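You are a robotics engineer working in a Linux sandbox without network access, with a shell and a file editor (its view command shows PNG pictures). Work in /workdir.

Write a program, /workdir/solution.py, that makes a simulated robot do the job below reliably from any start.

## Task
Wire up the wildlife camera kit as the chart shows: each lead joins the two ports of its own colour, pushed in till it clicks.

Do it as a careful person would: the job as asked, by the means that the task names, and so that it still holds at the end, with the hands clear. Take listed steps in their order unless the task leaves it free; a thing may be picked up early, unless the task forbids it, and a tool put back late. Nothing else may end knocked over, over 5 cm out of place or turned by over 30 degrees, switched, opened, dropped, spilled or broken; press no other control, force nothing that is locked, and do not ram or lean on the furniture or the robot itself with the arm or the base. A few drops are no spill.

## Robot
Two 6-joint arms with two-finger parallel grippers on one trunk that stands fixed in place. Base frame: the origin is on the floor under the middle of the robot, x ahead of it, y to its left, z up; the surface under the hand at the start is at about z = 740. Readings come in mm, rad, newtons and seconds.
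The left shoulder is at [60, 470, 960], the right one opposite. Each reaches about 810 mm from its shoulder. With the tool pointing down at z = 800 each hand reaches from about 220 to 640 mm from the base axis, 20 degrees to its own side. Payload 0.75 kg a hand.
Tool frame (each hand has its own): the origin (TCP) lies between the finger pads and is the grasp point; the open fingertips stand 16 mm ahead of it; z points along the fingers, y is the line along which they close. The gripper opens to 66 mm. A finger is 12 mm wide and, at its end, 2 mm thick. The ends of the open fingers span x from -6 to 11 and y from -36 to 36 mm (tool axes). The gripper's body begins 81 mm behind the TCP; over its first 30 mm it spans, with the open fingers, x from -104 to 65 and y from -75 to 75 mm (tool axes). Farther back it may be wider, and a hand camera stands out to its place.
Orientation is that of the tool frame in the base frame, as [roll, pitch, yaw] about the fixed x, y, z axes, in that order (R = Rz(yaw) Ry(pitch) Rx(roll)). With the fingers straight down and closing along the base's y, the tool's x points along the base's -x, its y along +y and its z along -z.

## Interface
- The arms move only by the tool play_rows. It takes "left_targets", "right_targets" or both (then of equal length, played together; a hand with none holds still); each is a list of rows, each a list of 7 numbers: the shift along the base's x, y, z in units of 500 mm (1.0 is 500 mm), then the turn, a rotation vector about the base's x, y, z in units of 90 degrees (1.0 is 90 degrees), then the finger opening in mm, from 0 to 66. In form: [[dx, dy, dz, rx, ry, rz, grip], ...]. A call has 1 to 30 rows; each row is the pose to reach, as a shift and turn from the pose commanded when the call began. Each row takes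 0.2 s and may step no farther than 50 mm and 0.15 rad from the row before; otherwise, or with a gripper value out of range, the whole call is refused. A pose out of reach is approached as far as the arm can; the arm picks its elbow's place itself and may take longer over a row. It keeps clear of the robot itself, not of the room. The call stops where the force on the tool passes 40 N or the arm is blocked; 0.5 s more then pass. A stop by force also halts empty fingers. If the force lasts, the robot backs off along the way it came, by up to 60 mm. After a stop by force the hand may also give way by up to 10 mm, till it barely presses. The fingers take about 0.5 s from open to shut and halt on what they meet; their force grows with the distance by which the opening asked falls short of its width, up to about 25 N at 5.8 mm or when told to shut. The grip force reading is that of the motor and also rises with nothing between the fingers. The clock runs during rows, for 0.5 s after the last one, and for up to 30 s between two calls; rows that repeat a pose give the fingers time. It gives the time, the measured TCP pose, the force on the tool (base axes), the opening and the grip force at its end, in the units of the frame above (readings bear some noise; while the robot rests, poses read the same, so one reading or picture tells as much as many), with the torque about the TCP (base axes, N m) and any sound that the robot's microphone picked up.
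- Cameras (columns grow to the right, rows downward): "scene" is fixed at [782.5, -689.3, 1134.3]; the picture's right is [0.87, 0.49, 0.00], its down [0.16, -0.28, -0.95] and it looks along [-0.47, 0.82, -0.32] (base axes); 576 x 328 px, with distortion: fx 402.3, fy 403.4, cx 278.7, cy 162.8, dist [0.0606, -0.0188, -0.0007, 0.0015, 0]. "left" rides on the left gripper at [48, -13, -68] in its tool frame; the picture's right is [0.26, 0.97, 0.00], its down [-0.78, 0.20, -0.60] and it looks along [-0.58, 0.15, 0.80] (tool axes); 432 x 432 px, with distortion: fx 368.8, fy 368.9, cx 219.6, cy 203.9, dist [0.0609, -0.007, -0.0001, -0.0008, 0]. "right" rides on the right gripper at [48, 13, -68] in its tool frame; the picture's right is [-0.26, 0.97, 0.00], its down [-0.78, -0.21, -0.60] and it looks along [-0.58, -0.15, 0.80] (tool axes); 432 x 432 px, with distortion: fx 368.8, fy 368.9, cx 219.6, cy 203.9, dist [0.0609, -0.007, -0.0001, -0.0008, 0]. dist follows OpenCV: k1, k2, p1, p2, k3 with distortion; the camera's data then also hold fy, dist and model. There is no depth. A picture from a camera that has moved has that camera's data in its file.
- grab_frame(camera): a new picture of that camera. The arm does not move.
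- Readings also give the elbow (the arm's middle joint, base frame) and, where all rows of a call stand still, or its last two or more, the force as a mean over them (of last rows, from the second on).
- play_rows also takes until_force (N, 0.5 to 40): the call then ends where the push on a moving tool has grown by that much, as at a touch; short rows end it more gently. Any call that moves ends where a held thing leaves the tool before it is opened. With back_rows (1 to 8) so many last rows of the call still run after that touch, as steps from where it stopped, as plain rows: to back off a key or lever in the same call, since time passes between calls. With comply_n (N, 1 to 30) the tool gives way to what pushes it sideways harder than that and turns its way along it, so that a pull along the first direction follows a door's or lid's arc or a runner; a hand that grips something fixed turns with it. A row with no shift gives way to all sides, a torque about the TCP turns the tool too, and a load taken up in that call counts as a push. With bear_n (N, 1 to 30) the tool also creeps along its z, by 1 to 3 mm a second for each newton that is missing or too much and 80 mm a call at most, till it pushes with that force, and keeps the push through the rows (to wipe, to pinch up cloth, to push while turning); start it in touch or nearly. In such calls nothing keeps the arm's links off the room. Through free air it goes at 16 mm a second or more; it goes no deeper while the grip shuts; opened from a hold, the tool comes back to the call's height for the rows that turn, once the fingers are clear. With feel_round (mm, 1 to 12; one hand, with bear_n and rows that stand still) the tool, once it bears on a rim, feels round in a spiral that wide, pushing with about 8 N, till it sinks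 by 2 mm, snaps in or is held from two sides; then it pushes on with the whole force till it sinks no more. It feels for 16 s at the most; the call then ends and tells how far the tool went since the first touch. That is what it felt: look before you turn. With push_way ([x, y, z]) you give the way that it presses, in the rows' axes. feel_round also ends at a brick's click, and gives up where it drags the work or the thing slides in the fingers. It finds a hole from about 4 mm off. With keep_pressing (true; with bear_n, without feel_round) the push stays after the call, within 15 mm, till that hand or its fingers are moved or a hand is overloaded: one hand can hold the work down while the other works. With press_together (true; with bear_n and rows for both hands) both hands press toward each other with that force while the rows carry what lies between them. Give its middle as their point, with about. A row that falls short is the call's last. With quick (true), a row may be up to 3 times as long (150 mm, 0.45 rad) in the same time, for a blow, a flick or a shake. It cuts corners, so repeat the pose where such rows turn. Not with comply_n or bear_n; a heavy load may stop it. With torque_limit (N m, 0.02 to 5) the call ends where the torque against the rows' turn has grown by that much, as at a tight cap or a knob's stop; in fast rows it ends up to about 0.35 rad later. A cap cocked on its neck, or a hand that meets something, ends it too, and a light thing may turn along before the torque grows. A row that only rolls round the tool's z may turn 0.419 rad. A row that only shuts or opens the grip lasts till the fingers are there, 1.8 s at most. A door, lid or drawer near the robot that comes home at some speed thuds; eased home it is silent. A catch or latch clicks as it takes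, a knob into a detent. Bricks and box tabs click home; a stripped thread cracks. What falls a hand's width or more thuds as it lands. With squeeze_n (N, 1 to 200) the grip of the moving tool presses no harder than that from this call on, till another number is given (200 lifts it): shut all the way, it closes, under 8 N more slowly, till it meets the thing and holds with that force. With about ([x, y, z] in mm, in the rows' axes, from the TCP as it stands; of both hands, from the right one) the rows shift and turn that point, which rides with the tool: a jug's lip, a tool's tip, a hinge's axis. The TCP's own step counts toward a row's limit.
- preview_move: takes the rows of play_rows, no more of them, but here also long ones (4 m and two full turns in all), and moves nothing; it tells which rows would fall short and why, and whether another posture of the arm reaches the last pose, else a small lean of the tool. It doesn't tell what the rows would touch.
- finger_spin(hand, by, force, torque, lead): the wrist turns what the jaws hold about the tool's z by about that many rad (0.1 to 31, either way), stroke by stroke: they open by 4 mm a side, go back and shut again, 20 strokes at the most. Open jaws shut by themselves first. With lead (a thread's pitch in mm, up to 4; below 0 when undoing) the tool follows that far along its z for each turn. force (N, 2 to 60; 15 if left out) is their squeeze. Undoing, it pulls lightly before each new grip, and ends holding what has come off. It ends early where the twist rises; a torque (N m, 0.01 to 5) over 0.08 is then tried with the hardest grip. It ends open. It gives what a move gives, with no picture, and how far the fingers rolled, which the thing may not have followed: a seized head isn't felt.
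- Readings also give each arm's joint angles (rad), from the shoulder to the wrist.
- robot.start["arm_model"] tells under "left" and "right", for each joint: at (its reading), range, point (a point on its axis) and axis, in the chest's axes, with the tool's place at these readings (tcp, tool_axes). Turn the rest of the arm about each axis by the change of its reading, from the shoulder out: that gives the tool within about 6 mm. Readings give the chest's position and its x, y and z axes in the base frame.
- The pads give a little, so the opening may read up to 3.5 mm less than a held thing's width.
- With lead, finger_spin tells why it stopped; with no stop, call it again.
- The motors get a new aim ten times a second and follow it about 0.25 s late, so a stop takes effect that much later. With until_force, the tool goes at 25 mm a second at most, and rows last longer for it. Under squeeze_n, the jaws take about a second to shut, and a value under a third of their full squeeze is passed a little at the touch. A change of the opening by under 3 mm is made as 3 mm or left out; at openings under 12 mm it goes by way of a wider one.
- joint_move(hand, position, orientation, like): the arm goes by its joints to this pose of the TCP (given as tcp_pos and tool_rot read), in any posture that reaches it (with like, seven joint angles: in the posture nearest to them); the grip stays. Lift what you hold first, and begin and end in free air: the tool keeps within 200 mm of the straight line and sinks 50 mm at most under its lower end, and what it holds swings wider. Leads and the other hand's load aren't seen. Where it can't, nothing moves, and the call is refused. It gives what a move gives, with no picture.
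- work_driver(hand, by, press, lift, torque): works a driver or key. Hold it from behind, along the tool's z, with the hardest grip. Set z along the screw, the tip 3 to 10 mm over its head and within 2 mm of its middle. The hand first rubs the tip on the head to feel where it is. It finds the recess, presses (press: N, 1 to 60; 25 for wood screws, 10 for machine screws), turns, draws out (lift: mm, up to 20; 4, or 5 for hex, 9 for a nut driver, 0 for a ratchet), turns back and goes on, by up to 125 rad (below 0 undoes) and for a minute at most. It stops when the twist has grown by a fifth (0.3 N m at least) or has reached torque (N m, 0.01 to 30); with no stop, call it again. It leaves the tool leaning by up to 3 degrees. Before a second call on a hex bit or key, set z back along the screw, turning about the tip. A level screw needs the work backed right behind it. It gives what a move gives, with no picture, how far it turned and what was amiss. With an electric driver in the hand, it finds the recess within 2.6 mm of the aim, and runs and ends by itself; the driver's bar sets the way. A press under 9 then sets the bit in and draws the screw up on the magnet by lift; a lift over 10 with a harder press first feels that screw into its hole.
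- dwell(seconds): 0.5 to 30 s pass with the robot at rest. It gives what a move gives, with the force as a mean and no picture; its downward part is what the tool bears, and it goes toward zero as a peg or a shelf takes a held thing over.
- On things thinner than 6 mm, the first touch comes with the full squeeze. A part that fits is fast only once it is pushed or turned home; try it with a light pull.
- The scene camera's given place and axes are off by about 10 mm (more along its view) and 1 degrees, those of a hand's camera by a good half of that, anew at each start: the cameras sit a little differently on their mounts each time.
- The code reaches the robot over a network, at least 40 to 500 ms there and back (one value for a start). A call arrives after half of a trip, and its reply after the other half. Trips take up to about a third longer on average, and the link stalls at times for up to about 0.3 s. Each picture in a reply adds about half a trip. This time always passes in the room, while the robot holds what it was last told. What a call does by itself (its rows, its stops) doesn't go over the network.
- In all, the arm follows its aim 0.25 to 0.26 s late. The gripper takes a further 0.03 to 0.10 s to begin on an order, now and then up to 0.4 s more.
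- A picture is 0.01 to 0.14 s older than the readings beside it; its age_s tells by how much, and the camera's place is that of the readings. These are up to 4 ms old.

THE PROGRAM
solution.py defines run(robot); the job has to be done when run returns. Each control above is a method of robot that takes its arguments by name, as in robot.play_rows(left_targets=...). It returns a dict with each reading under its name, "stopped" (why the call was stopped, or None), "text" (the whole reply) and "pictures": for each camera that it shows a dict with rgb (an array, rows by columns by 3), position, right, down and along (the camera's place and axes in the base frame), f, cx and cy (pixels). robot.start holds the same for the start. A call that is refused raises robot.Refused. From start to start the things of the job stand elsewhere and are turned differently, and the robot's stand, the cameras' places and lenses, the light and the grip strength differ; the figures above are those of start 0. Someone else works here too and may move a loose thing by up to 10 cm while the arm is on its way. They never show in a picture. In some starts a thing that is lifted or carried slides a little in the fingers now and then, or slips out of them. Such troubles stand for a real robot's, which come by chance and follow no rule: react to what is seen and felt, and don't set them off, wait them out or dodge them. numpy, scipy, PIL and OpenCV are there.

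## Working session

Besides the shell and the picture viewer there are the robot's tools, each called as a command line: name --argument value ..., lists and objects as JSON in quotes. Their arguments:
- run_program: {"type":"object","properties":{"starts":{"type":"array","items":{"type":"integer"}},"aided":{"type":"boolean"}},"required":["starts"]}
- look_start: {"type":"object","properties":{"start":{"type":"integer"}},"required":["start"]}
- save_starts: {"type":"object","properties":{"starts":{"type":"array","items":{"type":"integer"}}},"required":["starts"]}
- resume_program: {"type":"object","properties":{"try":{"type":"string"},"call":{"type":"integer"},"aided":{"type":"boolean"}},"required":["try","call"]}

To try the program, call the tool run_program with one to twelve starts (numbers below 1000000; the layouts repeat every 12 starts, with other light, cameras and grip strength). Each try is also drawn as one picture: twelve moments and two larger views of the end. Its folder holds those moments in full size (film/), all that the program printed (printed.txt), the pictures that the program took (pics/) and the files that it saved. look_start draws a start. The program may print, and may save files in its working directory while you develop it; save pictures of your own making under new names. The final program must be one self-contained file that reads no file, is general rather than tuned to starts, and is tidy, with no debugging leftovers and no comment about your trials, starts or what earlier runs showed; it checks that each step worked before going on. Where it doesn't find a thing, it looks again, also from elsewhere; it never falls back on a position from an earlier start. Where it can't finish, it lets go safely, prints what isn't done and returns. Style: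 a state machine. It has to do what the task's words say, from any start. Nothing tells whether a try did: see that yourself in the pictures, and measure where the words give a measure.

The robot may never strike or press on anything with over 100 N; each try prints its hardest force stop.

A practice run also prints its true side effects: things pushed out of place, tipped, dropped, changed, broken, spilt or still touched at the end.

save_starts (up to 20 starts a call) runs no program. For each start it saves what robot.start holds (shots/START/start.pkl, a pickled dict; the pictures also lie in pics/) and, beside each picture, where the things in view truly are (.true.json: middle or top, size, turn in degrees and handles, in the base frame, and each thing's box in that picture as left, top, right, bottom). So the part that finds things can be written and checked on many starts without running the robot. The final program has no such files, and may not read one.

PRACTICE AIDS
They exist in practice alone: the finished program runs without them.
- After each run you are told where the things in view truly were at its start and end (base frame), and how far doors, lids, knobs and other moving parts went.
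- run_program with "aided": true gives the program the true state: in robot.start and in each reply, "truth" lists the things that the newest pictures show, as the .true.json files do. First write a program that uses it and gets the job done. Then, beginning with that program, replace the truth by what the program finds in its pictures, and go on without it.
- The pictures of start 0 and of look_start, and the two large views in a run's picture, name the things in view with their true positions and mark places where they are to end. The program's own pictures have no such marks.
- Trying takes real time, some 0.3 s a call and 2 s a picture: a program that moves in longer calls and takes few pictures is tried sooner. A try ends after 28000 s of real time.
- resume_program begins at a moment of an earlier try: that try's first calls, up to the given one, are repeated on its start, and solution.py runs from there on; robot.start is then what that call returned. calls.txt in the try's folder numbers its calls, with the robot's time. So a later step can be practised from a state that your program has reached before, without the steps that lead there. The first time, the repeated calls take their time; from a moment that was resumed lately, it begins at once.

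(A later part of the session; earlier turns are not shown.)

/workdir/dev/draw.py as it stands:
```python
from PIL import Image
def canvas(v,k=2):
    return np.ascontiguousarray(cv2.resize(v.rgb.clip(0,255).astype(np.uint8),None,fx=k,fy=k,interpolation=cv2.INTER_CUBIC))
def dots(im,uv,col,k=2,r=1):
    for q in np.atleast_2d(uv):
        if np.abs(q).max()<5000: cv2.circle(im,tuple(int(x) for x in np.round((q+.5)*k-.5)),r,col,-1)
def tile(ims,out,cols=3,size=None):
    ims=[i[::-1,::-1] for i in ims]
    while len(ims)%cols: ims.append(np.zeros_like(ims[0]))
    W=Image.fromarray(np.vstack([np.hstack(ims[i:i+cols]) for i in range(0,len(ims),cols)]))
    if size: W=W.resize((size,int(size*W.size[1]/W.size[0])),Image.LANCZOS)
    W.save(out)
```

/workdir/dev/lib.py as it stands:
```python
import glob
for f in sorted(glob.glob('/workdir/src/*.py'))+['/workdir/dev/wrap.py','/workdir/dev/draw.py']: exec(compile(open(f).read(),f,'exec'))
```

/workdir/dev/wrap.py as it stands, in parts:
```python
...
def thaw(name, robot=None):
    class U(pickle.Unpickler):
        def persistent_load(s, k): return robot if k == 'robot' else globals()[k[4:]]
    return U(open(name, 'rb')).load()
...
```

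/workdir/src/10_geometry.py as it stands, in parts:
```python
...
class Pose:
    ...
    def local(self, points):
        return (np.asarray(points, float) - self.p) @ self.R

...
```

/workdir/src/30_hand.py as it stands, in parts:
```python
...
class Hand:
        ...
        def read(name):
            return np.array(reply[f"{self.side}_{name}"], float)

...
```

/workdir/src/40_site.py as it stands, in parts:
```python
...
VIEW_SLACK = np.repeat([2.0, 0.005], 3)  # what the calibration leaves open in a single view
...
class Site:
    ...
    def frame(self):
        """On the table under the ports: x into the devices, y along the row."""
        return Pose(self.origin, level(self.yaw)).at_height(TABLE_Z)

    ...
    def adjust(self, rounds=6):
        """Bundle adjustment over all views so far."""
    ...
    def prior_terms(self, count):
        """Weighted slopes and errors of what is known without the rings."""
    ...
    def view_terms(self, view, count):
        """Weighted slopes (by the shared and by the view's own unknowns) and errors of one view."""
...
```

run_program --starts '[1,2,3,4,5,6,7,8,9,10,11]' --aided true

```text
start 1: the program ran to its end; ended at 90 s after 48 calls; force stops 0; side effects: none; picture: runs/009_start1/film.png
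truly, at the start (base frame, mm): blue lead middle [355.0, -92.0, 744.0]; blue plug middle [243.0, 18.0, 747.0], turned -48.0 degrees; blue plug middle [466.0, -203.0, 747.0], turned -45.0 degrees; yellow lead middle [438.0, -96.0, 743.0]; yellow plug middle [285.0, 55.0, 747.0], turned -51.0 degrees; yellow plug middle [591.0, -247.0, 747.0], turned -45.0 degrees; red lead middle [391.0, 5.0, 744.0]; red plug middle [275.0, 123.0, 747.0], turned -44.0 degrees; red plug middle [507.0, -112.0, 747.0], turned -49.0 degrees; green lead middle [415.0, 66.0, 743.0]; green plug middle [262.0, 205.0, 747.0], turned -49.0 degrees; green plug middle [569.0, -73.0, 747.0], turned -46.0 degrees; wiring chart middle [732.0, 286.0, 873.0], turned -37.0 degrees
truly, at the end (base frame, mm): blue lead middle [355.0, -92.0, 744.0]; blue plug middle [243.0, 18.0, 747.0], turned -48.0 degrees; blue plug middle [466.0, -203.0, 747.0], turned -45.0 degrees; yellow lead middle [438.0, -96.0, 743.0]; yellow plug middle [285.0, 55.0, 747.0], turned -51.0 degrees; yellow plug middle [591.0, -247.0, 747.0], turned -45.0 degrees; red lead middle [391.0, 5.0, 744.0]; red plug middle [275.0, 123.0, 747.0], turned -44.0 degrees; red plug middle [507.0, -112.0, 747.0], turned -49.0 degrees; green lead middle [415.0, 66.0, 743.0]; green plug middle [262.0, 205.0, 747.0], turned -49.0 degrees; green plug middle [569.0, -73.0, 747.0], turned -46.0 degrees
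yaw 43.68 y[253.1 319.1 776. ]x1 r[342.1 226.  776. ]x1 y[417.  147.6 776. ]x1 b[464.5  97.7 776. ]x1 g[497.7  63.2 775.9]x1 b[576.6 -19.5 776. ]x1 g[ 664.6 -111.9  776.1]x2
left off [ -6.4  -9.1 -12.   28.9  14.9  13.4] mnt [-1.8  1.4 -7.1] [ 0.3  1.9 -1. ] bloom 0.10 slack [0.1 0.1 0.6 0.2 0.6 0.3]
right off [  1.1  -3.8  -3.1  73.4 -36.2   1.4] mnt [-0.1 -0.7  3. ] [-4.1 -0.3  0.1] bloom 0.40 slack [0.1 0.1 0.7 1.2 0.8 0.4]
left 7 True
right 8 True
yaw 44.67 y[243.2 308.8 775.9]x2 r[331.5 219.3 776.1]x4 y[405.9 144.1 775.9]x5 r[438.5 111.5 775.8]x3 b[470.9  78.6 775.9]x2 g[503.5  45.7 775.9]x3 b[581.8 -33.3 776. ]x3 g[ 669.2 -122.4  776.4]x3
left off [-29.5   4.    2.   36.3 -14.    1.2] mnt [ 9.9 -1.7 -8.7] [ 2.5  8.1 -8.9] bloom 0.06 slack [0.8 1.8 1.2 0.9 1.4 2.5]
right off [-20.3  -6.1   3.1  61.5 -41.1 -29.6] mnt [-3.2 -5.8 10.8] [-7.4  0.3  7.6] bloom 0.14 slack [0.7 0.8 1.2 1.1 1.  2.1]
call 36
5 overview; call 48
calls 48 real 55 s cpu 5

start 2: the program ran to its end; ended at 64 s after 46 calls; force stops 0; side effects: none; picture: runs/009_start2/film.png
truly, at the start (base frame, mm): blue lead middle [361.0, -27.0, 744.0]; blue plug middle [250.0, 84.0, 747.0], turned -49.0 degrees; blue plug middle [472.0, -138.0, 747.0], turned -45.0 degrees; yellow lead middle [317.0, 149.0, 743.0]; yellow plug middle [424.0, -36.0, 747.0], turned -65.0 degrees; red lead middle [349.0, 106.0, 746.0]; red plug middle [218.0, 206.0, 747.0], turned -83.0 degrees; red plug middle [483.0, 9.0, 747.0], turned -49.0 degrees; green lead middle [389.0, 91.0, 743.0]; green plug middle [254.0, 240.0, 748.0], turned -33.0 degrees; green plug middle [515.0, -66.0, 747.0], turned -53.0 degrees
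truly, at the end (base frame, mm): blue lead middle [361.0, -27.0, 744.0]; blue plug middle [250.0, 84.0, 747.0], turned -49.0 degrees; blue plug middle [472.0, -138.0, 747.0], turned -45.0 degrees; yellow lead middle [317.0, 149.0, 743.0]; yellow plug middle [211.0, 333.0, 747.0], turned -66.0 degrees; yellow plug middle [424.0, -36.0, 747.0], turned -65.0 degrees; red lead middle [349.0, 106.0, 746.0]; red plug middle [218.0, 206.0, 747.0], turned -83.0 degrees; red plug middle [483.0, 9.0, 747.0], turned -49.0 degrees; green lead middle [389.0, 91.0, 743.0]; green plug middle [254.0, 240.0, 748.0], turned -33.0 degrees; green plug middle [515.0, -66.0, 747.0], turned -53.0 degrees
yaw 44.30 r[330.8 295.5 776. ]x1 y[407.  217.4 776. ]x2 r[440.3 183.5 776. ]x2 b[473.4 149.7 776. ]x1 g[506.9 115.6 775.9]x2 b[586.5  33.8 776.1]x1 g[675.7 -57.8 776. ]x1
left off [  1.   -5.3   2.    1.1  -4.7 -24. ] mnt [-3.4  3.6  1. ] [-2.1  2.2  1.4] bloom 0.16 slack [0.2 0.8 0.4 1.  1.6 2.7]
right off [ -8.9  -4.2  -2.4 -16.2 -11.    4.9] mnt [ 0.7 -5.2  0.1] [-0.2 -1.2  0.8] bloom 0.36 slack [0.2 0.4 0.  0.3 0.3 0.2]
left 7 True
right 7 True
yaw 44.68 y[239.2 374.7 776. ]x1 r[326.6 286.  776.1]x4 y[401.  210.7 776.1]x4 r[433.6 178.  776. ]x5 b[465.8 145.6 775.9]x5 g[498.2 112.9 775.8]x6 b[576.   34.1 776.1]x3 g[663.5 -54.2 776.1]x3
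left off [ -7.5   3.5  -1.6  20.  -14.5 -28.6] mnt [-2.8  1.7  7.9] [-14.5  -1.1   1.8] bloom -0.03 slack [1.1 1.5 0.6 1.4 1.  1.2]
right off [  9.3   6.2  -2.8 -28.  -20.6  33.5] mnt [-4.  -3.9  1. ] [-1.7  9.4 -9. ] bloom 0.17 slack [0.7 0.7 0.4 2.  1.6 1.4]
call 34
5 overview; call 46
calls 46 real 43 s cpu 5

start 3: the program ran to its end; ended at 52 s after 40 calls; force stops 0; side effects: none; picture: runs/009_start3/film.png
truly, at the start (base frame, mm): blue lead middle [309.0, 36.0, 744.0]; blue plug middle [424.0, 142.0, 747.0], turned -141.0 degrees; yellow lead middle [465.0, 12.0, 744.0]; yellow plug middle [596.0, 182.0, 747.0], turned -134.0 degrees; yellow plug middle [337.0, -160.0, 748.0], turned -129.0 degrees; red lead middle [332.0, -45.0, 744.0]; red plug middle [456.0, 64.0, 747.0], turned -137.0 degrees; green lead middle [382.0, -88.0, 743.0]; green plug middle [529.0, 55.0, 747.0], turned -139.0 degrees; green plug middle [231.0, -227.0, 747.0], turned -138.0 degrees; wiring chart middle [608.0, -397.0, 873.0], turned -141.0 degrees
truly, at the end (base frame, mm): blue lead middle [309.0, 36.0, 744.0]; blue plug middle [424.0, 142.0, 747.0], turned -141.0 degrees; blue plug middle [194.0, -71.0, 747.0], turned -137.0 degrees; yellow lead middle [465.0, 12.0, 744.0]; yellow plug middle [596.0, 182.0, 747.0], turned -134.0 degrees; yellow plug middle [337.0, -160.0, 748.0], turned -129.0 degrees; red lead middle [332.0, -45.0, 744.0]; red plug middle [456.0, 64.0, 747.0], turned -137.0 degrees; red plug middle [208.0, -154.0, 747.0], turned -142.0 degrees; green lead middle [382.0, -88.0, 743.0]; green plug middle [529.0, 55.0, 747.0], turned -139.0 degrees; green plug middle [231.0, -227.0, 747.0], turned -138.0 degrees
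yaw -44.51 y[666.3 120.5 776. ]x2 r[575.7  28.4 776. ]x1 y[499.3 -49.4 776. ]x1 r[465.9 -83.2 776. ]x1 b[ 319.4 -232.4  776. ]x1
left off [-2.5  2.2 -0.8 28.5 -8.1 17.8] mnt [-8.2  3.4  2. ] [-3.1 -2.8 -1.3] bloom 0.32 slack [0.3 0.9 0.4 2.3 1.8 1.1]
right off [  2.4  -1.4  -2.3 -14.6   1.7   1.4] mnt [ 1.2  1.  -1.2] [ 0.9 -1.1  0. ] bloom 0.27 slack [0.1 0.1 0.1 0.3 0.3 0. ]
left 8 True
right 6 True
yaw -44.43 y[661.  123.8 776. ]x4 r[573.4  34.5 776.1]x3 y[499.5 -40.9 776. ]x5 r[467.3 -73.7 776. ]x3 b[ 435.2 -106.3  776. ]x4 g[ 402.9 -139.2  776. ]x4 b[ 325.4 -218.   776.2]x3 g[ 237.5 -308.4  775.9]x1
left off [-22.6   2.1  -6.3  43.3   1.7  -7.9] mnt [-12.2   3.5  12.6] [-10.1 -16.    0.8] bloom 0.04 slack [0.5 0.2 0.5 1.5 1.1 1.6]
right off [  7.3   2.9   3.1  -7.4 -42.3   5.6] mnt [ 1.7 -1.2  2.5] [  5.4 -11.5   0.4] bloom 0.15 slack [0.5 1.4 1.  2.  1.1 1. ]
call 34
Traceback (most recent call last):
  File "solution.py", line 856, in run
    try: experiment(robot)
         ~~~~~~~~~~^^^^^^^
  File "solution.py", line 861, in experiment
    job.seen = job.overview(); print(len(job.seen), 'overview; call', robot.n); freeze(job, 'job.pkl')
               ~~~~~~~~~~~~^^
  File "solution.py", line 811, in overview
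    self.travel(hand, tool)
    ~~~~~~~~~~~^^^^^^^^^^^^
  File "solution.py", line 749, in travel
    self.use(hand)
    ~~~~~~~~^^^^^^
  File "solution.py", line 729, in use
    self.rise(self.active, 960)
    ~~~~~~~~~^^^^^^^^^^^^^^^^^^
  File "solution.py", line 735, in rise
    hand.go(hand.pose.at_height(z))
    ~~~~~~~^^^^^^^^^^^^^^^^^^^^^^^^
  File "solution.py", line 488, in go
    raise Setback(f"the {self.side} hand cannot reach its goal")
<run_path>.Setback: the right hand cannot reach its goal
calls 40 real 39 s cpu 4

start 4: the program ran to its end; ended at 79 s after 51 calls; force stops 0; side effects: none; picture: runs/009_start4/film.png
truly, at the start (base frame, mm): blue lead middle [276.0, -60.0, 744.0]; blue plug middle [279.0, 97.0, 747.0], turned -95.0 degrees; blue plug middle [272.0, -217.0, 747.0], turned -91.0 degrees; yellow lead middle [388.0, 69.0, 744.0]; yellow plug middle [342.0, 279.0, 747.0], turned -110.0 degrees; yellow plug middle [439.0, -139.0, 748.0], turned -73.0 degrees; red lead middle [372.0, -124.0, 744.0]; red plug middle [370.0, 41.0, 747.0], turned -88.0 degrees; red plug middle [374.0, -289.0, 747.0], turned -93.0 degrees; green lead middle [414.0, -73.0, 743.0]; green plug middle [404.0, 132.0, 747.0], turned -85.0 degrees; green plug middle [415.0, -279.0, 747.0], turned -94.0 degrees
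truly, at the end (base frame, mm): blue lead middle [276.0, -60.0, 744.0]; blue plug middle [279.0, 97.0, 747.0], turned -95.0 degrees; blue plug middle [272.0, -217.0, 747.0], turned -91.0 degrees; yellow lead middle [388.0, 69.0, 744.0]; yellow plug middle [342.0, 279.0, 747.0], turned -110.0 degrees; yellow plug middle [439.0, -139.0, 748.0], turned -73.0 degrees; red lead middle [372.0, -124.0, 744.0]; red plug middle [370.0, 41.0, 747.0], turned -88.0 degrees; red plug middle [374.0, -289.0, 747.0], turned -93.0 degrees; green lead middle [414.0, -73.0, 743.0]; green plug middle [404.0, 132.0, 747.0], turned -85.0 degrees; green plug middle [415.0, -279.0, 747.0], turned -94.0 degrees
yaw 0.86 y[478.8 255.9 776. ]x1 r[480.4 129.  776.3]x2 y[482.2  21.8 776. ]x1 y[482.2  21.1 776. ]x1 r[482.8 -25.8 776.1]x2 b[483.7 -72.6 775.9]x2 g[ 484.6 -119.8  775.7]x2 b[ 486.1 -233.2  775.9]x2 g[ 487.9 -360.1  776.2]x2
left off [-9.7 -1.1 17.5 20.1  5.8  9.9] mnt [0.5 5.2 3.5] [ 0.5 -3.1 -1.1] bloom 0.25 slack [0.5 0.5 0.6 2.2 1.  1.8]
right off [-16.4  -6.1   7.5 -23.6  33.2  18.1] mnt [ 4.  -7.8 -2.7] [-0.4 -0.5  1.9] bloom 0.20 slack [0.2 0.6 0.2 0.1 0.6 1.7]
left 8 True
right 9 True
yaw -0.88 y[478.4 243.2 775.9]x4 r[476.1 118.  776.4]x4 y[474.8  12.3 775.9]x1 y[474.8  11.9 775.9]x5 r[474.1 -34.1 776. ]x6 b[473.5 -79.9 775.9]x5 g[ 472.9 -126.   775.8]x6 b[ 471.2 -236.8  775.9]x5 g[ 469.1 -360.9  776.5]x4
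left off [ -7.6   7.3  -6.9  30.9  26.9 -23. ] mnt [-5.1  5.3 10. ] [-0.9 -4.6 -2.2] bloom 0.17 slack [1.1 1.  0.8 1.4 0.9 1. ]
right off [ -8.6  -5.8  13.  -16.9  35.4  54. ] mnt [ 5.7 -5.4  0.2] [ 3.6 -1.6  5.8] bloom 0.04 slack [0.9 0.7 0.6 1.6 1.3 2. ]
call 40
5 overview; call 51
calls 51 real 51 s cpu 5

start 5: the program ran to its end; ended at 75 s after 52 calls; force stops 0; side effects: none; picture: runs/009_start5/film.png
truly, at the start (base frame, mm): blue lead middle [260.0, -36.0, 744.0]; blue plug middle [260.0, 121.0, 747.0], turned -93.0 degrees; blue plug middle [260.0, -193.0, 747.0], turned -90.0 degrees; yellow lead middle [305.0, 30.0, 743.0]; yellow plug middle [269.0, 242.0, 747.0], turned -87.0 degrees; yellow plug middle [340.0, -182.0, 747.0], turned -80.0 degrees; red lead middle [377.0, -50.0, 744.0]; red plug middle [377.0, 115.0, 747.0], turned -89.0 degrees; red plug middle [377.0, -215.0, 747.0], turned -94.0 degrees; green lead middle [429.0, -28.0, 743.0]; green plug middle [415.0, 178.0, 747.0], turned -93.0 degrees; green plug middle [443.0, -235.0, 747.0], turned -90.0 degrees
truly, at the end (base frame, mm): blue lead middle [260.0, -36.0, 744.0]; blue plug middle [260.0, 121.0, 747.0], turned -93.0 degrees; blue plug middle [260.0, -193.0, 747.0], turned -90.0 degrees; yellow lead middle [305.0, 30.0, 743.0]; yellow plug middle [269.0, 242.0, 747.0], turned -87.0 degrees; yellow plug middle [340.0, -182.0, 747.0], turned -80.0 degrees; red lead middle [377.0, -50.0, 744.0]; red plug middle [377.0, 115.0, 747.0], turned -89.0 degrees; red plug middle [377.0, -215.0, 747.0], turned -94.0 degrees; green lead middle [429.0, -28.0, 743.0]; green plug middle [415.0, 178.0, 747.0], turned -93.0 degrees; green plug middle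 [443.0, -235.0, 747.0], turned -90.0 degrees
yaw 0.85 y[489.3 260.8 776. ]x1 r[491.1 130.7 775.9]x1 y[492.9  22.4 775.9]x2 r[493.6 -24.6 776. ]x2 b[494.3 -71.2 776.1]x1 g[ 495.  -118.1  775.9]x1 b[ 496.6 -231.   776.2]x2 g[ 498.4 -357.6  775.8]x1
left off [ -7.1  -1.4  -4.3 -31.1  37.7  21.7] mnt [-3.6 -2.2 -6.4] [-2.3  1.  -1.2] bloom 0.22 slack [0.3 0.  0.3 0.6 0.5 0.7]
right off [  4.9  -4.7  -4.1 -66.8   5.   -3.2] mnt [ 3.6  2.2 -2.7] [ 5.3 -5.5 -0.3] bloom 0.31 slack [0.1 0.2 0.3 1.3 0.7 1.8]
left 8 True
right 9 True
yaw 0.20 y[477.5 252.5 775.8]x4 r[478.  127.2 775.8]x4 y[478.2  20.7 776.2]x5 r[478.3 -25.7 776.3]x4 b[478.6 -71.6 776.1]x5 g[ 478.8 -117.8  776. ]x5 b[ 479.2 -229.1  776. ]x6 g[ 479.8 -354.3  775.9]x3
left off [ -3.8   9.7 -12.  -21.6  41.2   5.4] mnt [-0.6 -2.5 -5.9] [-0.6  2.3 -4.6] bloom 0.18 slack [0.9 0.3 0.7 0.7 1.  1.3]
right off [ 17.9  10.7 -11.9 -49.6  11.9  18.3] mnt [ 9.2  1.1 -4.4] [ 12.5 -17.1   0. ] bloom 0.24 slack [1.4 0.9 0.7 0.5 1.5 1.6]
call 40
5 overview; call 52
calls 52 real 52 s cpu 6

start 6: the program ran to its end; ended at 74 s after 47 calls; force stops 0; side effects: none; picture: runs/009_start6/film.png
truly, at the start (base frame, mm): blue lead middle [272.0, -62.0, 744.0]; blue plug middle [274.0, 95.0, 747.0], turned -94.0 degrees; blue plug middle [269.0, -219.0, 747.0], turned -91.0 degrees; yellow lead middle [302.0, 116.0, 743.0]; yellow plug middle [278.0, 330.0, 747.0], turned -90.0 degrees; yellow plug middle [327.0, -97.0, 747.0], turned -84.0 degrees; red lead middle [450.0, 54.0, 744.0]; red plug middle [450.0, 219.0, 747.0], turned -89.0 degrees; red plug middle [449.0, -111.0, 747.0], turned -93.0 degrees; green lead middle [402.0, 38.0, 743.0]; green plug middle [407.0, 245.0, 747.0], turned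 -98.0 degrees; green plug middle [397.0, -169.0, 747.0], turned -95.0 degrees
truly, at the end (base frame, mm): blue lead middle [272.0, -62.0, 744.0]; blue plug middle [274.0, 95.0, 747.0], turned -94.0 degrees; blue plug middle [269.0, -219.0, 747.0], turned -91.0 degrees; yellow lead middle [302.0, 116.0, 743.0]; yellow plug middle [278.0, 330.0, 747.0], turned -90.0 degrees; yellow plug middle [327.0, -97.0, 747.0], turned -84.0 degrees; red lead middle [450.0, 54.0, 744.0]; red plug middle [450.0, 219.0, 747.0], turned -89.0 degrees; red plug middle [449.0, -111.0, 747.0], turned -93.0 degrees; green lead middle [402.0, 38.0, 743.0]; green plug middle [407.0, 245.0, 747.0], turned -98.0 degrees; green plug middle [397.0, -169.0, 747.0], turned -95.0 degrees
yaw 0.28 y[483.8 357.8 775.9]x1 r[484.4 231.  776.2]x2 y[485.1 124.1 776. ]x2 r[485.1  77.5 776.1]x2 b[485.5  31.1 775.9]x2 g[485.8 -15.7 775.7]x2 b[ 486.1 -128.5  776.1]x2 g[ 486.8 -254.4  776.1]x1
left off [-11.3  -3.    8.2  18.1  17.    5.3] mnt [ 0.9  5.  -0.8] [ 3.8 -2.1 -0.8] bloom 0.17 slack [0.4 0.4 0.4 1.5 1.1 0.5]
right off [ -3.6  -7.7   6.1 -14.   18.8 -22.9] mnt [ 5.7 -1.3 -2.6] [ 0.6  0.9 -1.3] bloom 0.09 slack [0.6 0.6 1.2 0.5 0.8 1.7]
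left 8 True
right 7 True
yaw -0.01 y[475.2 348.4 776.1]x3 r[475.2 223.8 776.1]x5 y[475.  118.2 776.2]x4 r[475.   72.3 776.1]x6 b[475.1  26.6 775.9]x6 g[475.3 -19.6 775.6]x4 b[ 475.  -130.9  776.1]x5 g[ 475.  -255.9  776.2]x2
left off [-17.7   0.6   3.8  40.3  25.4  -7.7] mnt [ 0.3 -1.4  0.1] [-8.5 -8.1  0.9] bloom 0.10 slack [1.2 0.9 0.8 0.9 1.3 0.9]
right off [  2.5  -2.2   0.6  -4.9  25.4 -16.2] mnt [10.  -3.8 -1.8] [ 2.6 -1.8  2.2] bloom 0.07 slack [1.4 0.8 0.6 1.9 1.5 1. ]
call 36
5 overview; call 47
calls 47 real 52 s cpu 5

start 7: the program ran to its end; ended at 11 s after 10 calls; force stops 0; side effects: none; picture: runs/009_start7/film.png
truly, at the start (base frame, mm): blue lead middle [318.0, -77.0, 744.0]; blue plug middle [204.0, 31.0, 747.0], turned -47.0 degrees; blue plug middle [432.0, -185.0, 747.0], turned -43.0 degrees; yellow lead middle [373.0, -76.0, 743.0]; yellow plug middle [227.0, 81.0, 747.0], turned -53.0 degrees; yellow plug middle [520.0, -233.0, 747.0], turned -47.0 degrees; red lead middle [361.0, 8.0, 744.0]; red plug middle [241.0, 121.0, 747.0], turned -38.0 degrees; red plug middle [476.0, -110.0, 747.0], turned -47.0 degrees; green lead middle [435.0, -14.0, 743.0]; green plug middle [316.0, 157.0, 747.0], turned 125.0 degrees; green plug middle [550.0, -187.0, 747.0], turned 109.0 degrees; wiring chart middle [613.0, 373.0, 873.0], turned -40.0 degrees
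truly, at the end (base frame, mm): blue lead middle [318.0, -77.0, 744.0]; blue plug middle [204.0, 31.0, 747.0], turned -47.0 degrees; blue plug middle [432.0, -185.0, 747.0], turned -43.0 degrees; yellow lead middle [373.0, -76.0, 743.0]; yellow plug middle [227.0, 81.0, 747.0], turned -53.0 degrees; yellow plug middle [520.0, -233.0, 747.0], turned -47.0 degrees; red lead middle [361.0, 8.0, 744.0]; red plug middle [241.0, 121.0, 747.0], turned -38.0 degrees; red plug middle [476.0, -110.0, 747.0], turned -47.0 degrees; green lead middle [435.0, -14.0, 743.0]; green plug middle [316.0, 157.0, 747.0], turned 125.0 degrees; green plug middle [550.0, -187.0, 747.0], turned 109.0 degrees; wiring chart middle [613.0, 373.0, 873.0], turned -40.0 degrees
yaw 45.89 b[463.2  89.1 776. ]x1 g[497.2  56.1 776. ]x1 b[578.9 -23.3 776. ]x1 g[ 670.4 -111.9  776. ]x2
  return _methods._mean(a, axis=axis, dtype=dtype,
  ret = ret.dtype.type(ret / rcount)
Traceback (most recent call last):
  File "solution.py", line 856, in run
    try: experiment(robot)
         ~~~~~~~~~~^^^^^^^
  File "solution.py", line 860, in experiment
    job = Job(robot); job.find_row(); report(job); job.calibrate(); report(job); print('call', robot.n)
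                                      ~~~~~~^^^^^
  File "solution.py", line 837, in report
    for h in job.hands: print(h.side, 'off', h.offsets * 1e3, 'mnt', h.mount_error[:3], h.mount_error[3:] * 1e3, 'bloom %.2f' % h.bloom, 'slack', np.sqrt(np.mean([v.slack ** 2 for v in site.views if v.hand is h], 0)) * [1, 1, 1, 1e3, 1e3, 1e3])
                                                                                                                                                  ~~~~~~~~~~~~~~~~~~~~~~~~~~~~~~~~~~~~~~~~~~~~~~~~~~~~~~~~~~~~~~~~~~~~~~~^~~~~~~~~~~~~~~~~~~~~~~~~~
TypeError: can't multiply sequence by non-int of type 'numpy.float64'
calls 10 real 8 s cpu 1

start 8: the program ran to its end; ended at 87 s after 48 calls; force stops 0; side effects: none; picture: runs/009_start8/film.png
truly, at the start (base frame, mm): blue lead middle [377.0, -103.0, 744.0]; blue plug middle [260.0, 2.0, 747.0], turned -45.0 degrees; blue plug middle [494.0, -207.0, 747.0], turned -42.0 degrees; yellow lead middle [404.0, -65.0, 743.0]; yellow plug middle [255.0, 90.0, 747.0], turned -53.0 degrees; yellow plug middle [553.0, -220.0, 747.0], turned -47.0 degrees; red lead middle [378.0, 20.0, 744.0]; red plug middle [261.0, 137.0, 747.0], turned -44.0 degrees; red plug middle [494.0, -97.0, 747.0], turned -48.0 degrees; green lead middle [367.0, 95.0, 743.0]; green plug middle [207.0, 226.0, 747.0], turned -46.0 degrees; green plug middle [527.0, -36.0, 747.0], turned -43.0 degrees; wiring chart middle [776.0, 289.0, 873.0], turned -40.0 degrees
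truly, at the end (base frame, mm): blue lead middle [377.0, -103.0, 744.0]; blue plug middle [260.0, 2.0, 747.0], turned -45.0 degrees; blue plug middle [494.0, -207.0, 747.0], turned -42.0 degrees; yellow lead middle [404.0, -65.0, 743.0]; yellow plug middle [255.0, 90.0, 747.0], turned -53.0 degrees; yellow plug middle [553.0, -220.0, 747.0], turned -47.0 degrees; red lead middle [378.0, 20.0, 744.0]; red plug middle [261.0, 137.0, 747.0], turned -44.0 degrees; red plug middle [494.0, -97.0, 747.0], turned -48.0 degrees; green lead middle [367.0, 95.0, 743.0]; green plug middle [207.0, 226.0, 747.0], turned -46.0 degrees; green plug middle [527.0, -36.0, 747.0], turned -43.0 degrees
yaw 43.20 y[289.6 285.  776. ]x1 r[378.1 191.2 776. ]x1 r[481.5  80.8 776. ]x1 b[513.8  46.5 776.1]x1 g[546.2  12.  775.9]x1 b[623.8 -70.6 775.9]x1 g[ 710.7 -163.3  776.1]x2
left off [ -3.8  -4.4  -4.9 -27.4  21.6   8.3] mnt [-1.2  1.  -4.9] [-2.1 -1.  -0.6] bloom 0.20 slack [0.1 0.1 0.4 0.7 0.2 0.2]
right off [ 0.6 -7.5 -8.9 28.  -7.4 -9.6] mnt [ 6.2 -2.3 -2.9] [ 2.3  3.5 -0.3] bloom 0.18 slack [0.4 0.6 0.7 1.1 2.1 1.6]
left 6 True
right 9 True
yaw 44.71 y[273.9 271.6 775.8]x2 r[362.4 181.4 776.2]x6 y[437.1 106.4 775.9]x2 r[469.6  73.5 776. ]x5 b[502.   41.1 775.9]x3 g[534.6   8.1 775.9]x2 b[612.6 -70.9 776.1]x4 g[ 700.4 -159.7  776.3]x3
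left off [ -7.2   7.1  -7.4 -16.4   5.   33.7] mnt [ 9.  -2.  -2.9] [-8.2 12.1  5.5] bloom 0.21 slack [0.8 1.2 1.  1.9 1.3 1.2]
right off [ -9.8  -2.5   0.4  31.2 -23.1 -40. ] mnt [ 9.3 -0.8 -3.7] [10.9  6.4 -0.3] bloom 0.03 slack [0.5 0.9 0.9 1.  1.  0.8]
call 36
5 overview; call 48
calls 48 real 56 s cpu 5

start 9: the program ran to its end; ended at 91 s after 49 calls; force stops 0; side effects: none; picture: runs/009_start9/film.png
truly, at the start (base frame, mm): blue lead middle [267.0, 36.0, 744.0]; blue plug middle [266.0, 193.0, 747.0], turned -93.0 degrees; yellow lead middle [319.0, -125.0, 743.0]; yellow plug middle [309.0, 90.0, 747.0], turned -94.0 degrees; yellow plug middle [329.0, -340.0, 747.0], turned -88.0 degrees; red lead middle [391.0, 70.0, 744.0]; red plug middle [401.0, 235.0, 747.0], turned -92.0 degrees; red plug middle [381.0, -95.0, 747.0], turned -97.0 degrees; green lead middle [432.0, -174.0, 743.0]; green plug middle [443.0, 32.0, 747.0], turned -100.0 degrees; green plug middle [421.0, -381.0, 747.0], turned -97.0 degrees
truly, at the end (base frame, mm): blue lead middle [267.0, 36.0, 744.0]; blue plug middle [266.0, 193.0, 747.0], turned -93.0 degrees; blue plug middle [269.0, -121.0, 747.0], turned -89.0 degrees; yellow lead middle [319.0, -125.0, 743.0]; yellow plug middle [309.0, 90.0, 747.0], turned -94.0 degrees; yellow plug middle [329.0, -340.0, 747.0], turned -88.0 degrees; red lead middle [391.0, 70.0, 744.0]; red plug middle [401.0, 235.0, 747.0], turned -92.0 degrees; red plug middle [381.0, -95.0, 747.0], turned -97.0 degrees; green lead middle [432.0, -174.0, 743.0]; green plug middle [443.0, 32.0, 747.0], turned -100.0 degrees; green plug middle [421.0, -381.0, 747.0], turned -97.0 degrees
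yaw 0.21 y[492.8 256.1 776. ]x1 r[493.3 127.8 776.1]x1 y[493.6  19.6 776.1]x2 r[493.9 -27.6 776. ]x2 b[494.2 -74.5 775.8]x2 g[ 494.4 -122.   775.8]x2 b[ 494.6 -236.   776. ]x1 g[ 495.  -363.8  776.1]x1
left off [-12.6 -11.5  -0.4  39.5   1.6   4. ] mnt [ 3.8  3.6 -3.4] [ 4.3 -0.9 -0.6] bloom 0.24 slack [0.7 0.6 0.2 1.  0.6 1. ]
right off [ -8.7 -15.2  -3.7  -6.8   7.   -7. ] mnt [-2.2 -4.2 -4.5] [-5.2 -0.3 -0.2] bloom 0.18 slack [0.8 0.6 0.7 0.9 1.8 3.6]
left 8 True
right 8 True
yaw 0.04 y[481.5 248.6 776. ]x3 r[481.6 123.8 776.2]x3 y[481.6  17.9 776.1]x6 r[481.6 -28.1 776.1]x5 b[481.8 -73.8 775.9]x4 g[ 481.9 -119.9  775.7]x6 b[ 482.  -230.6  775.8]x4 g[ 481.9 -355.1  776.3]x2
left off [-26.7  -9.8   8.3  60.9  -1.9 -13.2] mnt [ 3.1 -3.3 -1.3] [-2.4 -3.1  4.3] bloom 0.10 slack [0.9 0.5 0.4 1.5 1.4 1.5]
right off [-5.   1.3  1.6  2.4 -7.3 -7.1] mnt [ 0.7 -1.4 -5.3] [-0.3 -7.3  6. ] bloom -0.01 slack [1.4 0.8 0.7 1.  2.2 1.9]
call 38
5 overview; call 49
calls 49 real 58 s cpu 5

start 10: the program ran to its end; ended at 11 s after 10 calls; force stops 0; side effects: none; picture: runs/009_start10/film.png
truly, at the start (base frame, mm): blue lead middle [387.0, -132.0, 744.0]; blue plug middle [268.0, -30.0, 747.0], turned -44.0 degrees; blue plug middle [505.0, -235.0, 747.0], turned -41.0 degrees; yellow lead middle [307.0, 87.0, 743.0]; yellow plug middle [407.0, -99.0, 747.0], turned -66.0 degrees; red lead middle [347.0, 51.0, 745.0]; red plug middle [455.0, -72.0, 747.0], turned -17.0 degrees; green lead middle [436.0, 12.0, 743.0]; green plug middle [313.0, 179.0, 747.0], turned -60.0 degrees; green plug middle [559.0, -154.0, 747.0], turned -57.0 degrees; wiring chart middle [687.0, 309.0, 873.0], turned -44.0 degrees
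truly, at the end (base frame, mm): blue lead middle [387.0, -132.0, 744.0]; blue plug middle [268.0, -30.0, 747.0], turned -44.0 degrees; blue plug middle [505.0, -235.0, 747.0], turned -41.0 degrees; yellow lead middle [307.0, 87.0, 743.0]; yellow plug middle [407.0, -99.0, 747.0], turned -66.0 degrees; red lead middle [347.0, 51.0, 745.0]; red plug middle [455.0, -72.0, 747.0], turned -17.0 degrees; green lead middle [436.0, 12.0, 743.0]; green plug middle [313.0, 179.0, 747.0], turned -60.0 degrees; green plug middle [559.0, -154.0, 747.0], turned -57.0 degrees
yaw 45.43 r[328.9 222.5 776. ]x1 g[491.1  62.7 776.1]x1 b[571.7 -16.6 775.9]x1 g[ 660.6 -104.6  776. ]x2
left off [  7.3  -6.1  -8.8 -43.3   1.9 -34.7] mnt [ 0.3 -0.2 -4.1] [-1.7 -2.3  2.3] bloom 0.21 slack [0.  0.  0.3 0.6 0.7 0.7]
right off [  5.6  -2.4  -3.3 -50.3  19.7 -36. ] mnt [ 0.6  4.6 -4.9] [ 1.6  1.2 -2.7] bloom 0.21 slack [0.5 0.3 0.3 1.1 0.4 0.5]
Traceback (most recent call last):
  File "solution.py", line 856, in run
    try: experiment(robot)
         ~~~~~~~~~~^^^^^^^
  File "solution.py", line 860, in experiment
    job = Job(robot); job.find_row(); report(job); job.calibrate(); report(job); print('call', robot.n)
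                                                   ~~~~~~~~~~~~~^^
  File "solution.py", line 793, in calibrate
    self.travel(hand, tool)
    ~~~~~~~~~~~^^^^^^^^^^^^
  File "solution.py", line 757, in travel
    hand.swing_to(goal.at_height(max(950, goal.p[2])))
    ~~~~~~~~~~~~~^^^^^^^^^^^^^^^^^^^^^^^^^^^^^^^^^^^^^
  File "solution.py", line 497, in swing_to
    q = self.chain.inverse(goal) - self.offsets
        ~~~~~~~~~~~~~~~~~~~~~~~~~^~~~~~~~~~~~~~
TypeError: unsupported operand type(s) for -: 'NoneType' and 'float'
calls 10 real 8 s cpu 2

start 11: the program ran to its end; ended at 78 s after 54 calls; force stops 0; side effects: none; picture: runs/009_start11/film.png
truly, at the start (base frame, mm): blue lead middle [247.0, -131.0, 744.0]; blue plug middle [253.0, 26.0, 747.0], turned -96.0 degrees; blue plug middle [242.0, -287.0, 747.0], turned -92.0 degrees; yellow lead middle [281.0, -50.0, 743.0]; yellow plug middle [276.0, 165.0, 747.0], turned -95.0 degrees; yellow plug middle [286.0, -265.0, 747.0], turned -89.0 degrees; red lead middle [325.0, -269.0, 744.0]; red plug middle [323.0, -104.0, 747.0], turned -88.0 degrees; red plug middle [327.0, -434.0, 747.0], turned -93.0 degrees; green lead middle [404.0, -153.0, 743.0]; green plug middle [405.0, 54.0, 747.0], turned -97.0 degrees; green plug middle [404.0, -360.0, 747.0], turned -94.0 degrees
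truly, at the end (base frame, mm): blue lead middle [247.0, -131.0, 744.0]; blue plug middle [253.0, 26.0, 747.0], turned -96.0 degrees; blue plug middle [242.0, -287.0, 747.0], turned -92.0 degrees; yellow lead middle [281.0, -50.0, 743.0]; yellow plug middle [276.0, 165.0, 747.0], turned -95.0 degrees; yellow plug middle [286.0, -265.0, 747.0], turned -89.0 degrees; red lead middle [325.0, -269.0, 744.0]; red plug middle [323.0, -104.0, 747.0], turned -88.0 degrees; red plug middle [327.0, -434.0, 747.0], turned -93.0 degrees; green lead middle [404.0, -153.0, 743.0]; green plug middle [405.0, 54.0, 747.0], turned -97.0 degrees; green plug middle [404.0, -360.0, 747.0], turned -94.0 degrees
yaw -1.42 y[441.7 150.6 776. ]x2 r[438.7  24.2 776. ]x1 y[436.1 -77.  776. ]x1 r[ 434.9 -124.4  776. ]x1 b[ 433.7 -171.3  776. ]x2 g[ 432.7 -218.8  775.9]x2 b[ 429.9 -332.8  776.1]x1
left off [ -4.3  -2.5  -3.5 -22.2   5.7  22.7] mnt [-1.9 -0.  -1.9] [-1.9 -1.2 -1.5] bloom 0.30 slack [0.1 0.2 0.1 0.3 0.2 0.9]
right off [ -3.9  -3.9  -6.7  60.1 -15.7  16. ] mnt [-3.4  5.6 -1.2] [-2.6  4.9  0.5] bloom 0.34 slack [0.7 0.2 0.3 1.7 0.8 0.5]
left 8 True
right 10 True
yaw -0.34 y[435.4 150.2 775.7]x4 r[434.7  24.5 776.2]x4 y[434.  -80.8 776. ]x5 r[ 433.9 -126.9  776. ]x3 b[ 433.7 -172.6  776. ]x6 g[ 433.6 -218.8  775.9]x5 b[ 432.9 -329.3  776.1]x5 g[ 432.4 -454.3  776.2]x2
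left off [-9.4  1.3  0.  -4.4 -2.6 29.5] mnt [-0.6  0.  -0.5] [-4.1 -3.8  1.5] bloom 0.31 slack [1.2 0.7 1.  1.3 0.9 1.3]
right off [-21.3  -7.5   7.5  59.1 -24.  -20. ] mnt [-6.4  7.5  3.9] [-2.7  6.7  1. ] bloom 0.08 slack [0.8 0.6 0.9 1.7 0.8 1.3]
call 42
5 overview; call 54
calls 54 real 53 s cpu 5
```

```bash
cd /workdir; cp dev/ba_006_start0.pkl /tmp/; python3 dev/a7.py | cut -c1-150 | head -40
```

```text
006_start0 ty 46.075129710597004 rms ring 0.11114536431387198 plug 0.35287675118877365 ring scale%, bias [1.54 0.28]
   green [ 665.96 -127.5   776.64] 44.8 [ 200.46 -418.64   29.24]
   blue [576.75 -36.94 776.34] 44.6 [ 203.8  -291.57   28.94]
   green [497.21  43.47 776.09] 45.1 [ 206.55 -178.5    28.69]
   blue [463.85  76.94 776.27] 44.7 [ 207.51 -131.25   28.87]
   red [430.79 110.14 776.26] 44.8 [208.48 -84.42  28.86]
   yellow [397.41 143.46 776.39] 45.1 [209.33 -37.25  28.99]
   red [321.16 220.23 776.48] 45.0 [211.72  70.92  29.08]
   yellow [229.74 315.44 773.3 ] 45.4 [216.88 202.81  25.9 ]
left mean [ 0.55  3.31 -6.93] [ 0.4  -0.14 -2.01] sd [2.64 1.36 1.06] [0.32 0.22 0.09]
right mean [-19.02   6.63  -8.92] [ 1.44 -1.1  -2.62] sd [3.32 5.85 1.75] [0.47 0.34 0.27]
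006_start3 ty -47.302878945987004 rms ring 0.08852179412291966 plug 0.35704297195779156 ring scale%, bias [1.9  0.21]
   blue [ 316.58 -223.46  776.47] -45.6 [ 195.88 -324.78   29.07]
   green [ 397.03 -143.44  776.12] -45.0 [ 191.63 -211.39   28.72]
   blue [ 430.43 -109.94  776.2 ] -45.1 [ 189.65 -164.13   28.8 ]
   red [463.58 -76.73 776.19] -45.0 [ 187.73 -117.24   28.79]
   yellow [496.99 -43.33 776.17] -45.0 [185.84 -70.04  28.77]
   red [573.57  33.29 776.15] -44.8 [181.45  38.21  28.75]
   yellow [665.15 124.09 775.53] -44.8 [176.82 167.09  28.13]
left mean [11.38 -4.39 -3.77] [-1.84  0.78  1.08] sd [2.35 3.92 2.14] [0.6  0.35 0.5 ]
right mean [-9.59  7.5   0.9 ] [ 1.06 -2.17 -0.22] sd [2.96 2.68 6.67] [0.96 0.8  0.4 ]
006_start18 ty -0.6510603802294862 rms ring 0.10402074911653528 plug 0.291192919187356 ring scale%, bias [0.66 0.33]
   green [ 480.12 -260.21  778.54] -1.3 [211.56 -40.81  31.14]
   blue [ 482.23 -133.65  776.89] -0.5 [212.23  85.77  29.49]
   green [483.4  -19.9  775.94] -0.1 [212.11 199.52  28.54]
   blue [483.31  27.44 776.08] -0.2 [211.49 246.86  28.68]
   red [483.27  74.29 776.08] -0.2 [210.92 293.71  28.68]
   yellow [483.23 121.45 776.12] -0.2 [210.34 340.86  28.72]
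   red [483.07 229.44 776.23] -0.1 [208.95 448.85  28.83]
left mean [-0.76  8.44 11.73] [0.66 3.08 0.23] sd [2.21 3.61 3.83] [0.56 0.52 0.89]
right mean [ 0.07  0.14 -0.02] [-1.48  0.33  0.98] sd [2.49 4.32 1.9 ] [0.83 0.36 0.57]
```

```bash
cd /workdir; cat > dev/a16.py <<'E'
exec(open('dev/lib.py').read())
def cost(site):
    n=28+3*len(site.ports); c=sum(e@e for s,e in site.prior_terms(n))
    for v in site.views:
        e=site.view_terms(v,n)[2]; c+=e@e+((v.slack/VIEW_SLACK)**2).sum()
    return c
tot={}
for d in sorted(glob.glob('runs/00[89]_start*/job.pkl')):
    job=thaw(d); site=job.site; out=[]; base={id(v):list(v.rings) for v in site.views}
    for r in(13.0,13.15,13.3,13.45,13.6):
        for v in site.views: v.rings=[(p,e._replace(points=e.points*r/13)) for p,e in base[id(v)]]
        site.adjust(4); c=cost(site); tot[r]=tot.get(r,0)+c
        ys=sorted(site.frame.local(p.p)[1] for p in site.ports)
        out.append('%.0f(%.0f %.2f %.2f)'%(c,ys[-1]-ys[0],job.hands[0].bloom,job.hands[1].bloom))
        if r==13.3: m=np.r_[job.hands[0].mount_error[:3],job.hands[1].mount_error[:3]]; gaps=np.diff(ys)
    print(d[5:16],*out,m,gaps)
print(tot)
E
python3 dev/a16.py
```

```text
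008_start0/ 173(605 0.10 0.21) 175(608 0.00 0.11) 183(610 -0.09 0.01) 196(612 -0.19 -0.08) 215(615 -0.28 -0.18) [-5.7  0.6  9.8  8.3  9.3  8.4] [126.  112.4  46.8  46.3  46.7 107.2 124.5]
009_start1/ 169(606 0.06 0.14) 175(610 -0.01 0.05) 189(613 -0.08 -0.04) 208(617 -0.15 -0.13) 234(620 -0.22 -0.22) [ 9.8 -1.7 -8.8 -3.4 -5.8 10.7] [125.9 112.2  46.8  46.5  46.9 107.2 127.6]
009_start11 171(604 0.31 0.08) 177(607 0.19 -0.01) 190(610 0.08 -0.10) 208(612 -0.04 -0.19) 232(615 -0.16 -0.28) [-0.6  0.  -0.6 -6.5  7.5  3.9] [126.4 111.4  46.7  46.3  46.6 106.6 125.8]
009_start2/ 185(603 -0.03 0.17) 187(607 -0.11 0.11) 198(611 -0.19 0.04) 216(615 -0.27 -0.03) 242(619 -0.34 -0.10) [-2.8  1.5  7.9 -4.1 -4.   0.9] [125.7 112.1  46.8  46.4  46.7 107.2 126.4]
009_start4/ 212(604 0.17 0.04) 214(608 0.09 -0.04) 227(612 0.01 -0.11) 253(616 -0.06 -0.18) 290(619 -0.14 -0.25) [-5.1  5.3 10.   5.5 -5.3  0.1] [125.7 112.2  46.8  46.4  46.7   0.2 107.1 126.7]
009_start5/ 217(607 0.18 0.24) 221(610 0.08 0.16) 234(613 -0.02 0.08) 256(616 -0.12 0.00) 286(619 -0.22 -0.08) [-0.6 -2.6 -5.9  9.   1.2 -4.5] [126.6 112.4  46.9  46.5  46.8 107.2 126.8]
009_start6/ 205(604 0.10 0.07) 206(608 0.03 -0.01) 217(612 -0.05 -0.09) 239(615 -0.12 -0.16) 272(619 -0.19 -0.24) [ 0.2 -1.4  0.1 10.  -3.8 -1.8] [126.1 112.7  46.8  46.4  46.5 106.9 126.2]
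009_start8/ 132(607 0.21 0.03) 137(610 0.13 -0.05) 150(614 0.05 -0.13) 172(617 -0.04 -0.21) 201(621 -0.12 -0.29) [ 8.9 -2.  -3.   9.2 -0.9 -3.8] [126.  112.5  46.8  46.5  46.8 107.4 127.9]
009_start9/ 168(604 0.10 -0.01) 173(607 0.01 -0.07) 186(609 -0.07 -0.13) 207(612 -0.15 -0.19) 235(615 -0.24 -0.25) [ 3.  -3.4 -1.3  0.7 -1.4 -5.3] [126.  112.1  46.8  46.4  46.7 106.9 124.5]
{13.0: np.float64(1631.704540629613), 13.15: np.float64(1665.7897072169853), 13.3: np.float64(1774.2427700510366), 13.45: np.float64(1954.981491155892), 13.6: np.float64(2205.4725069647566)}
```

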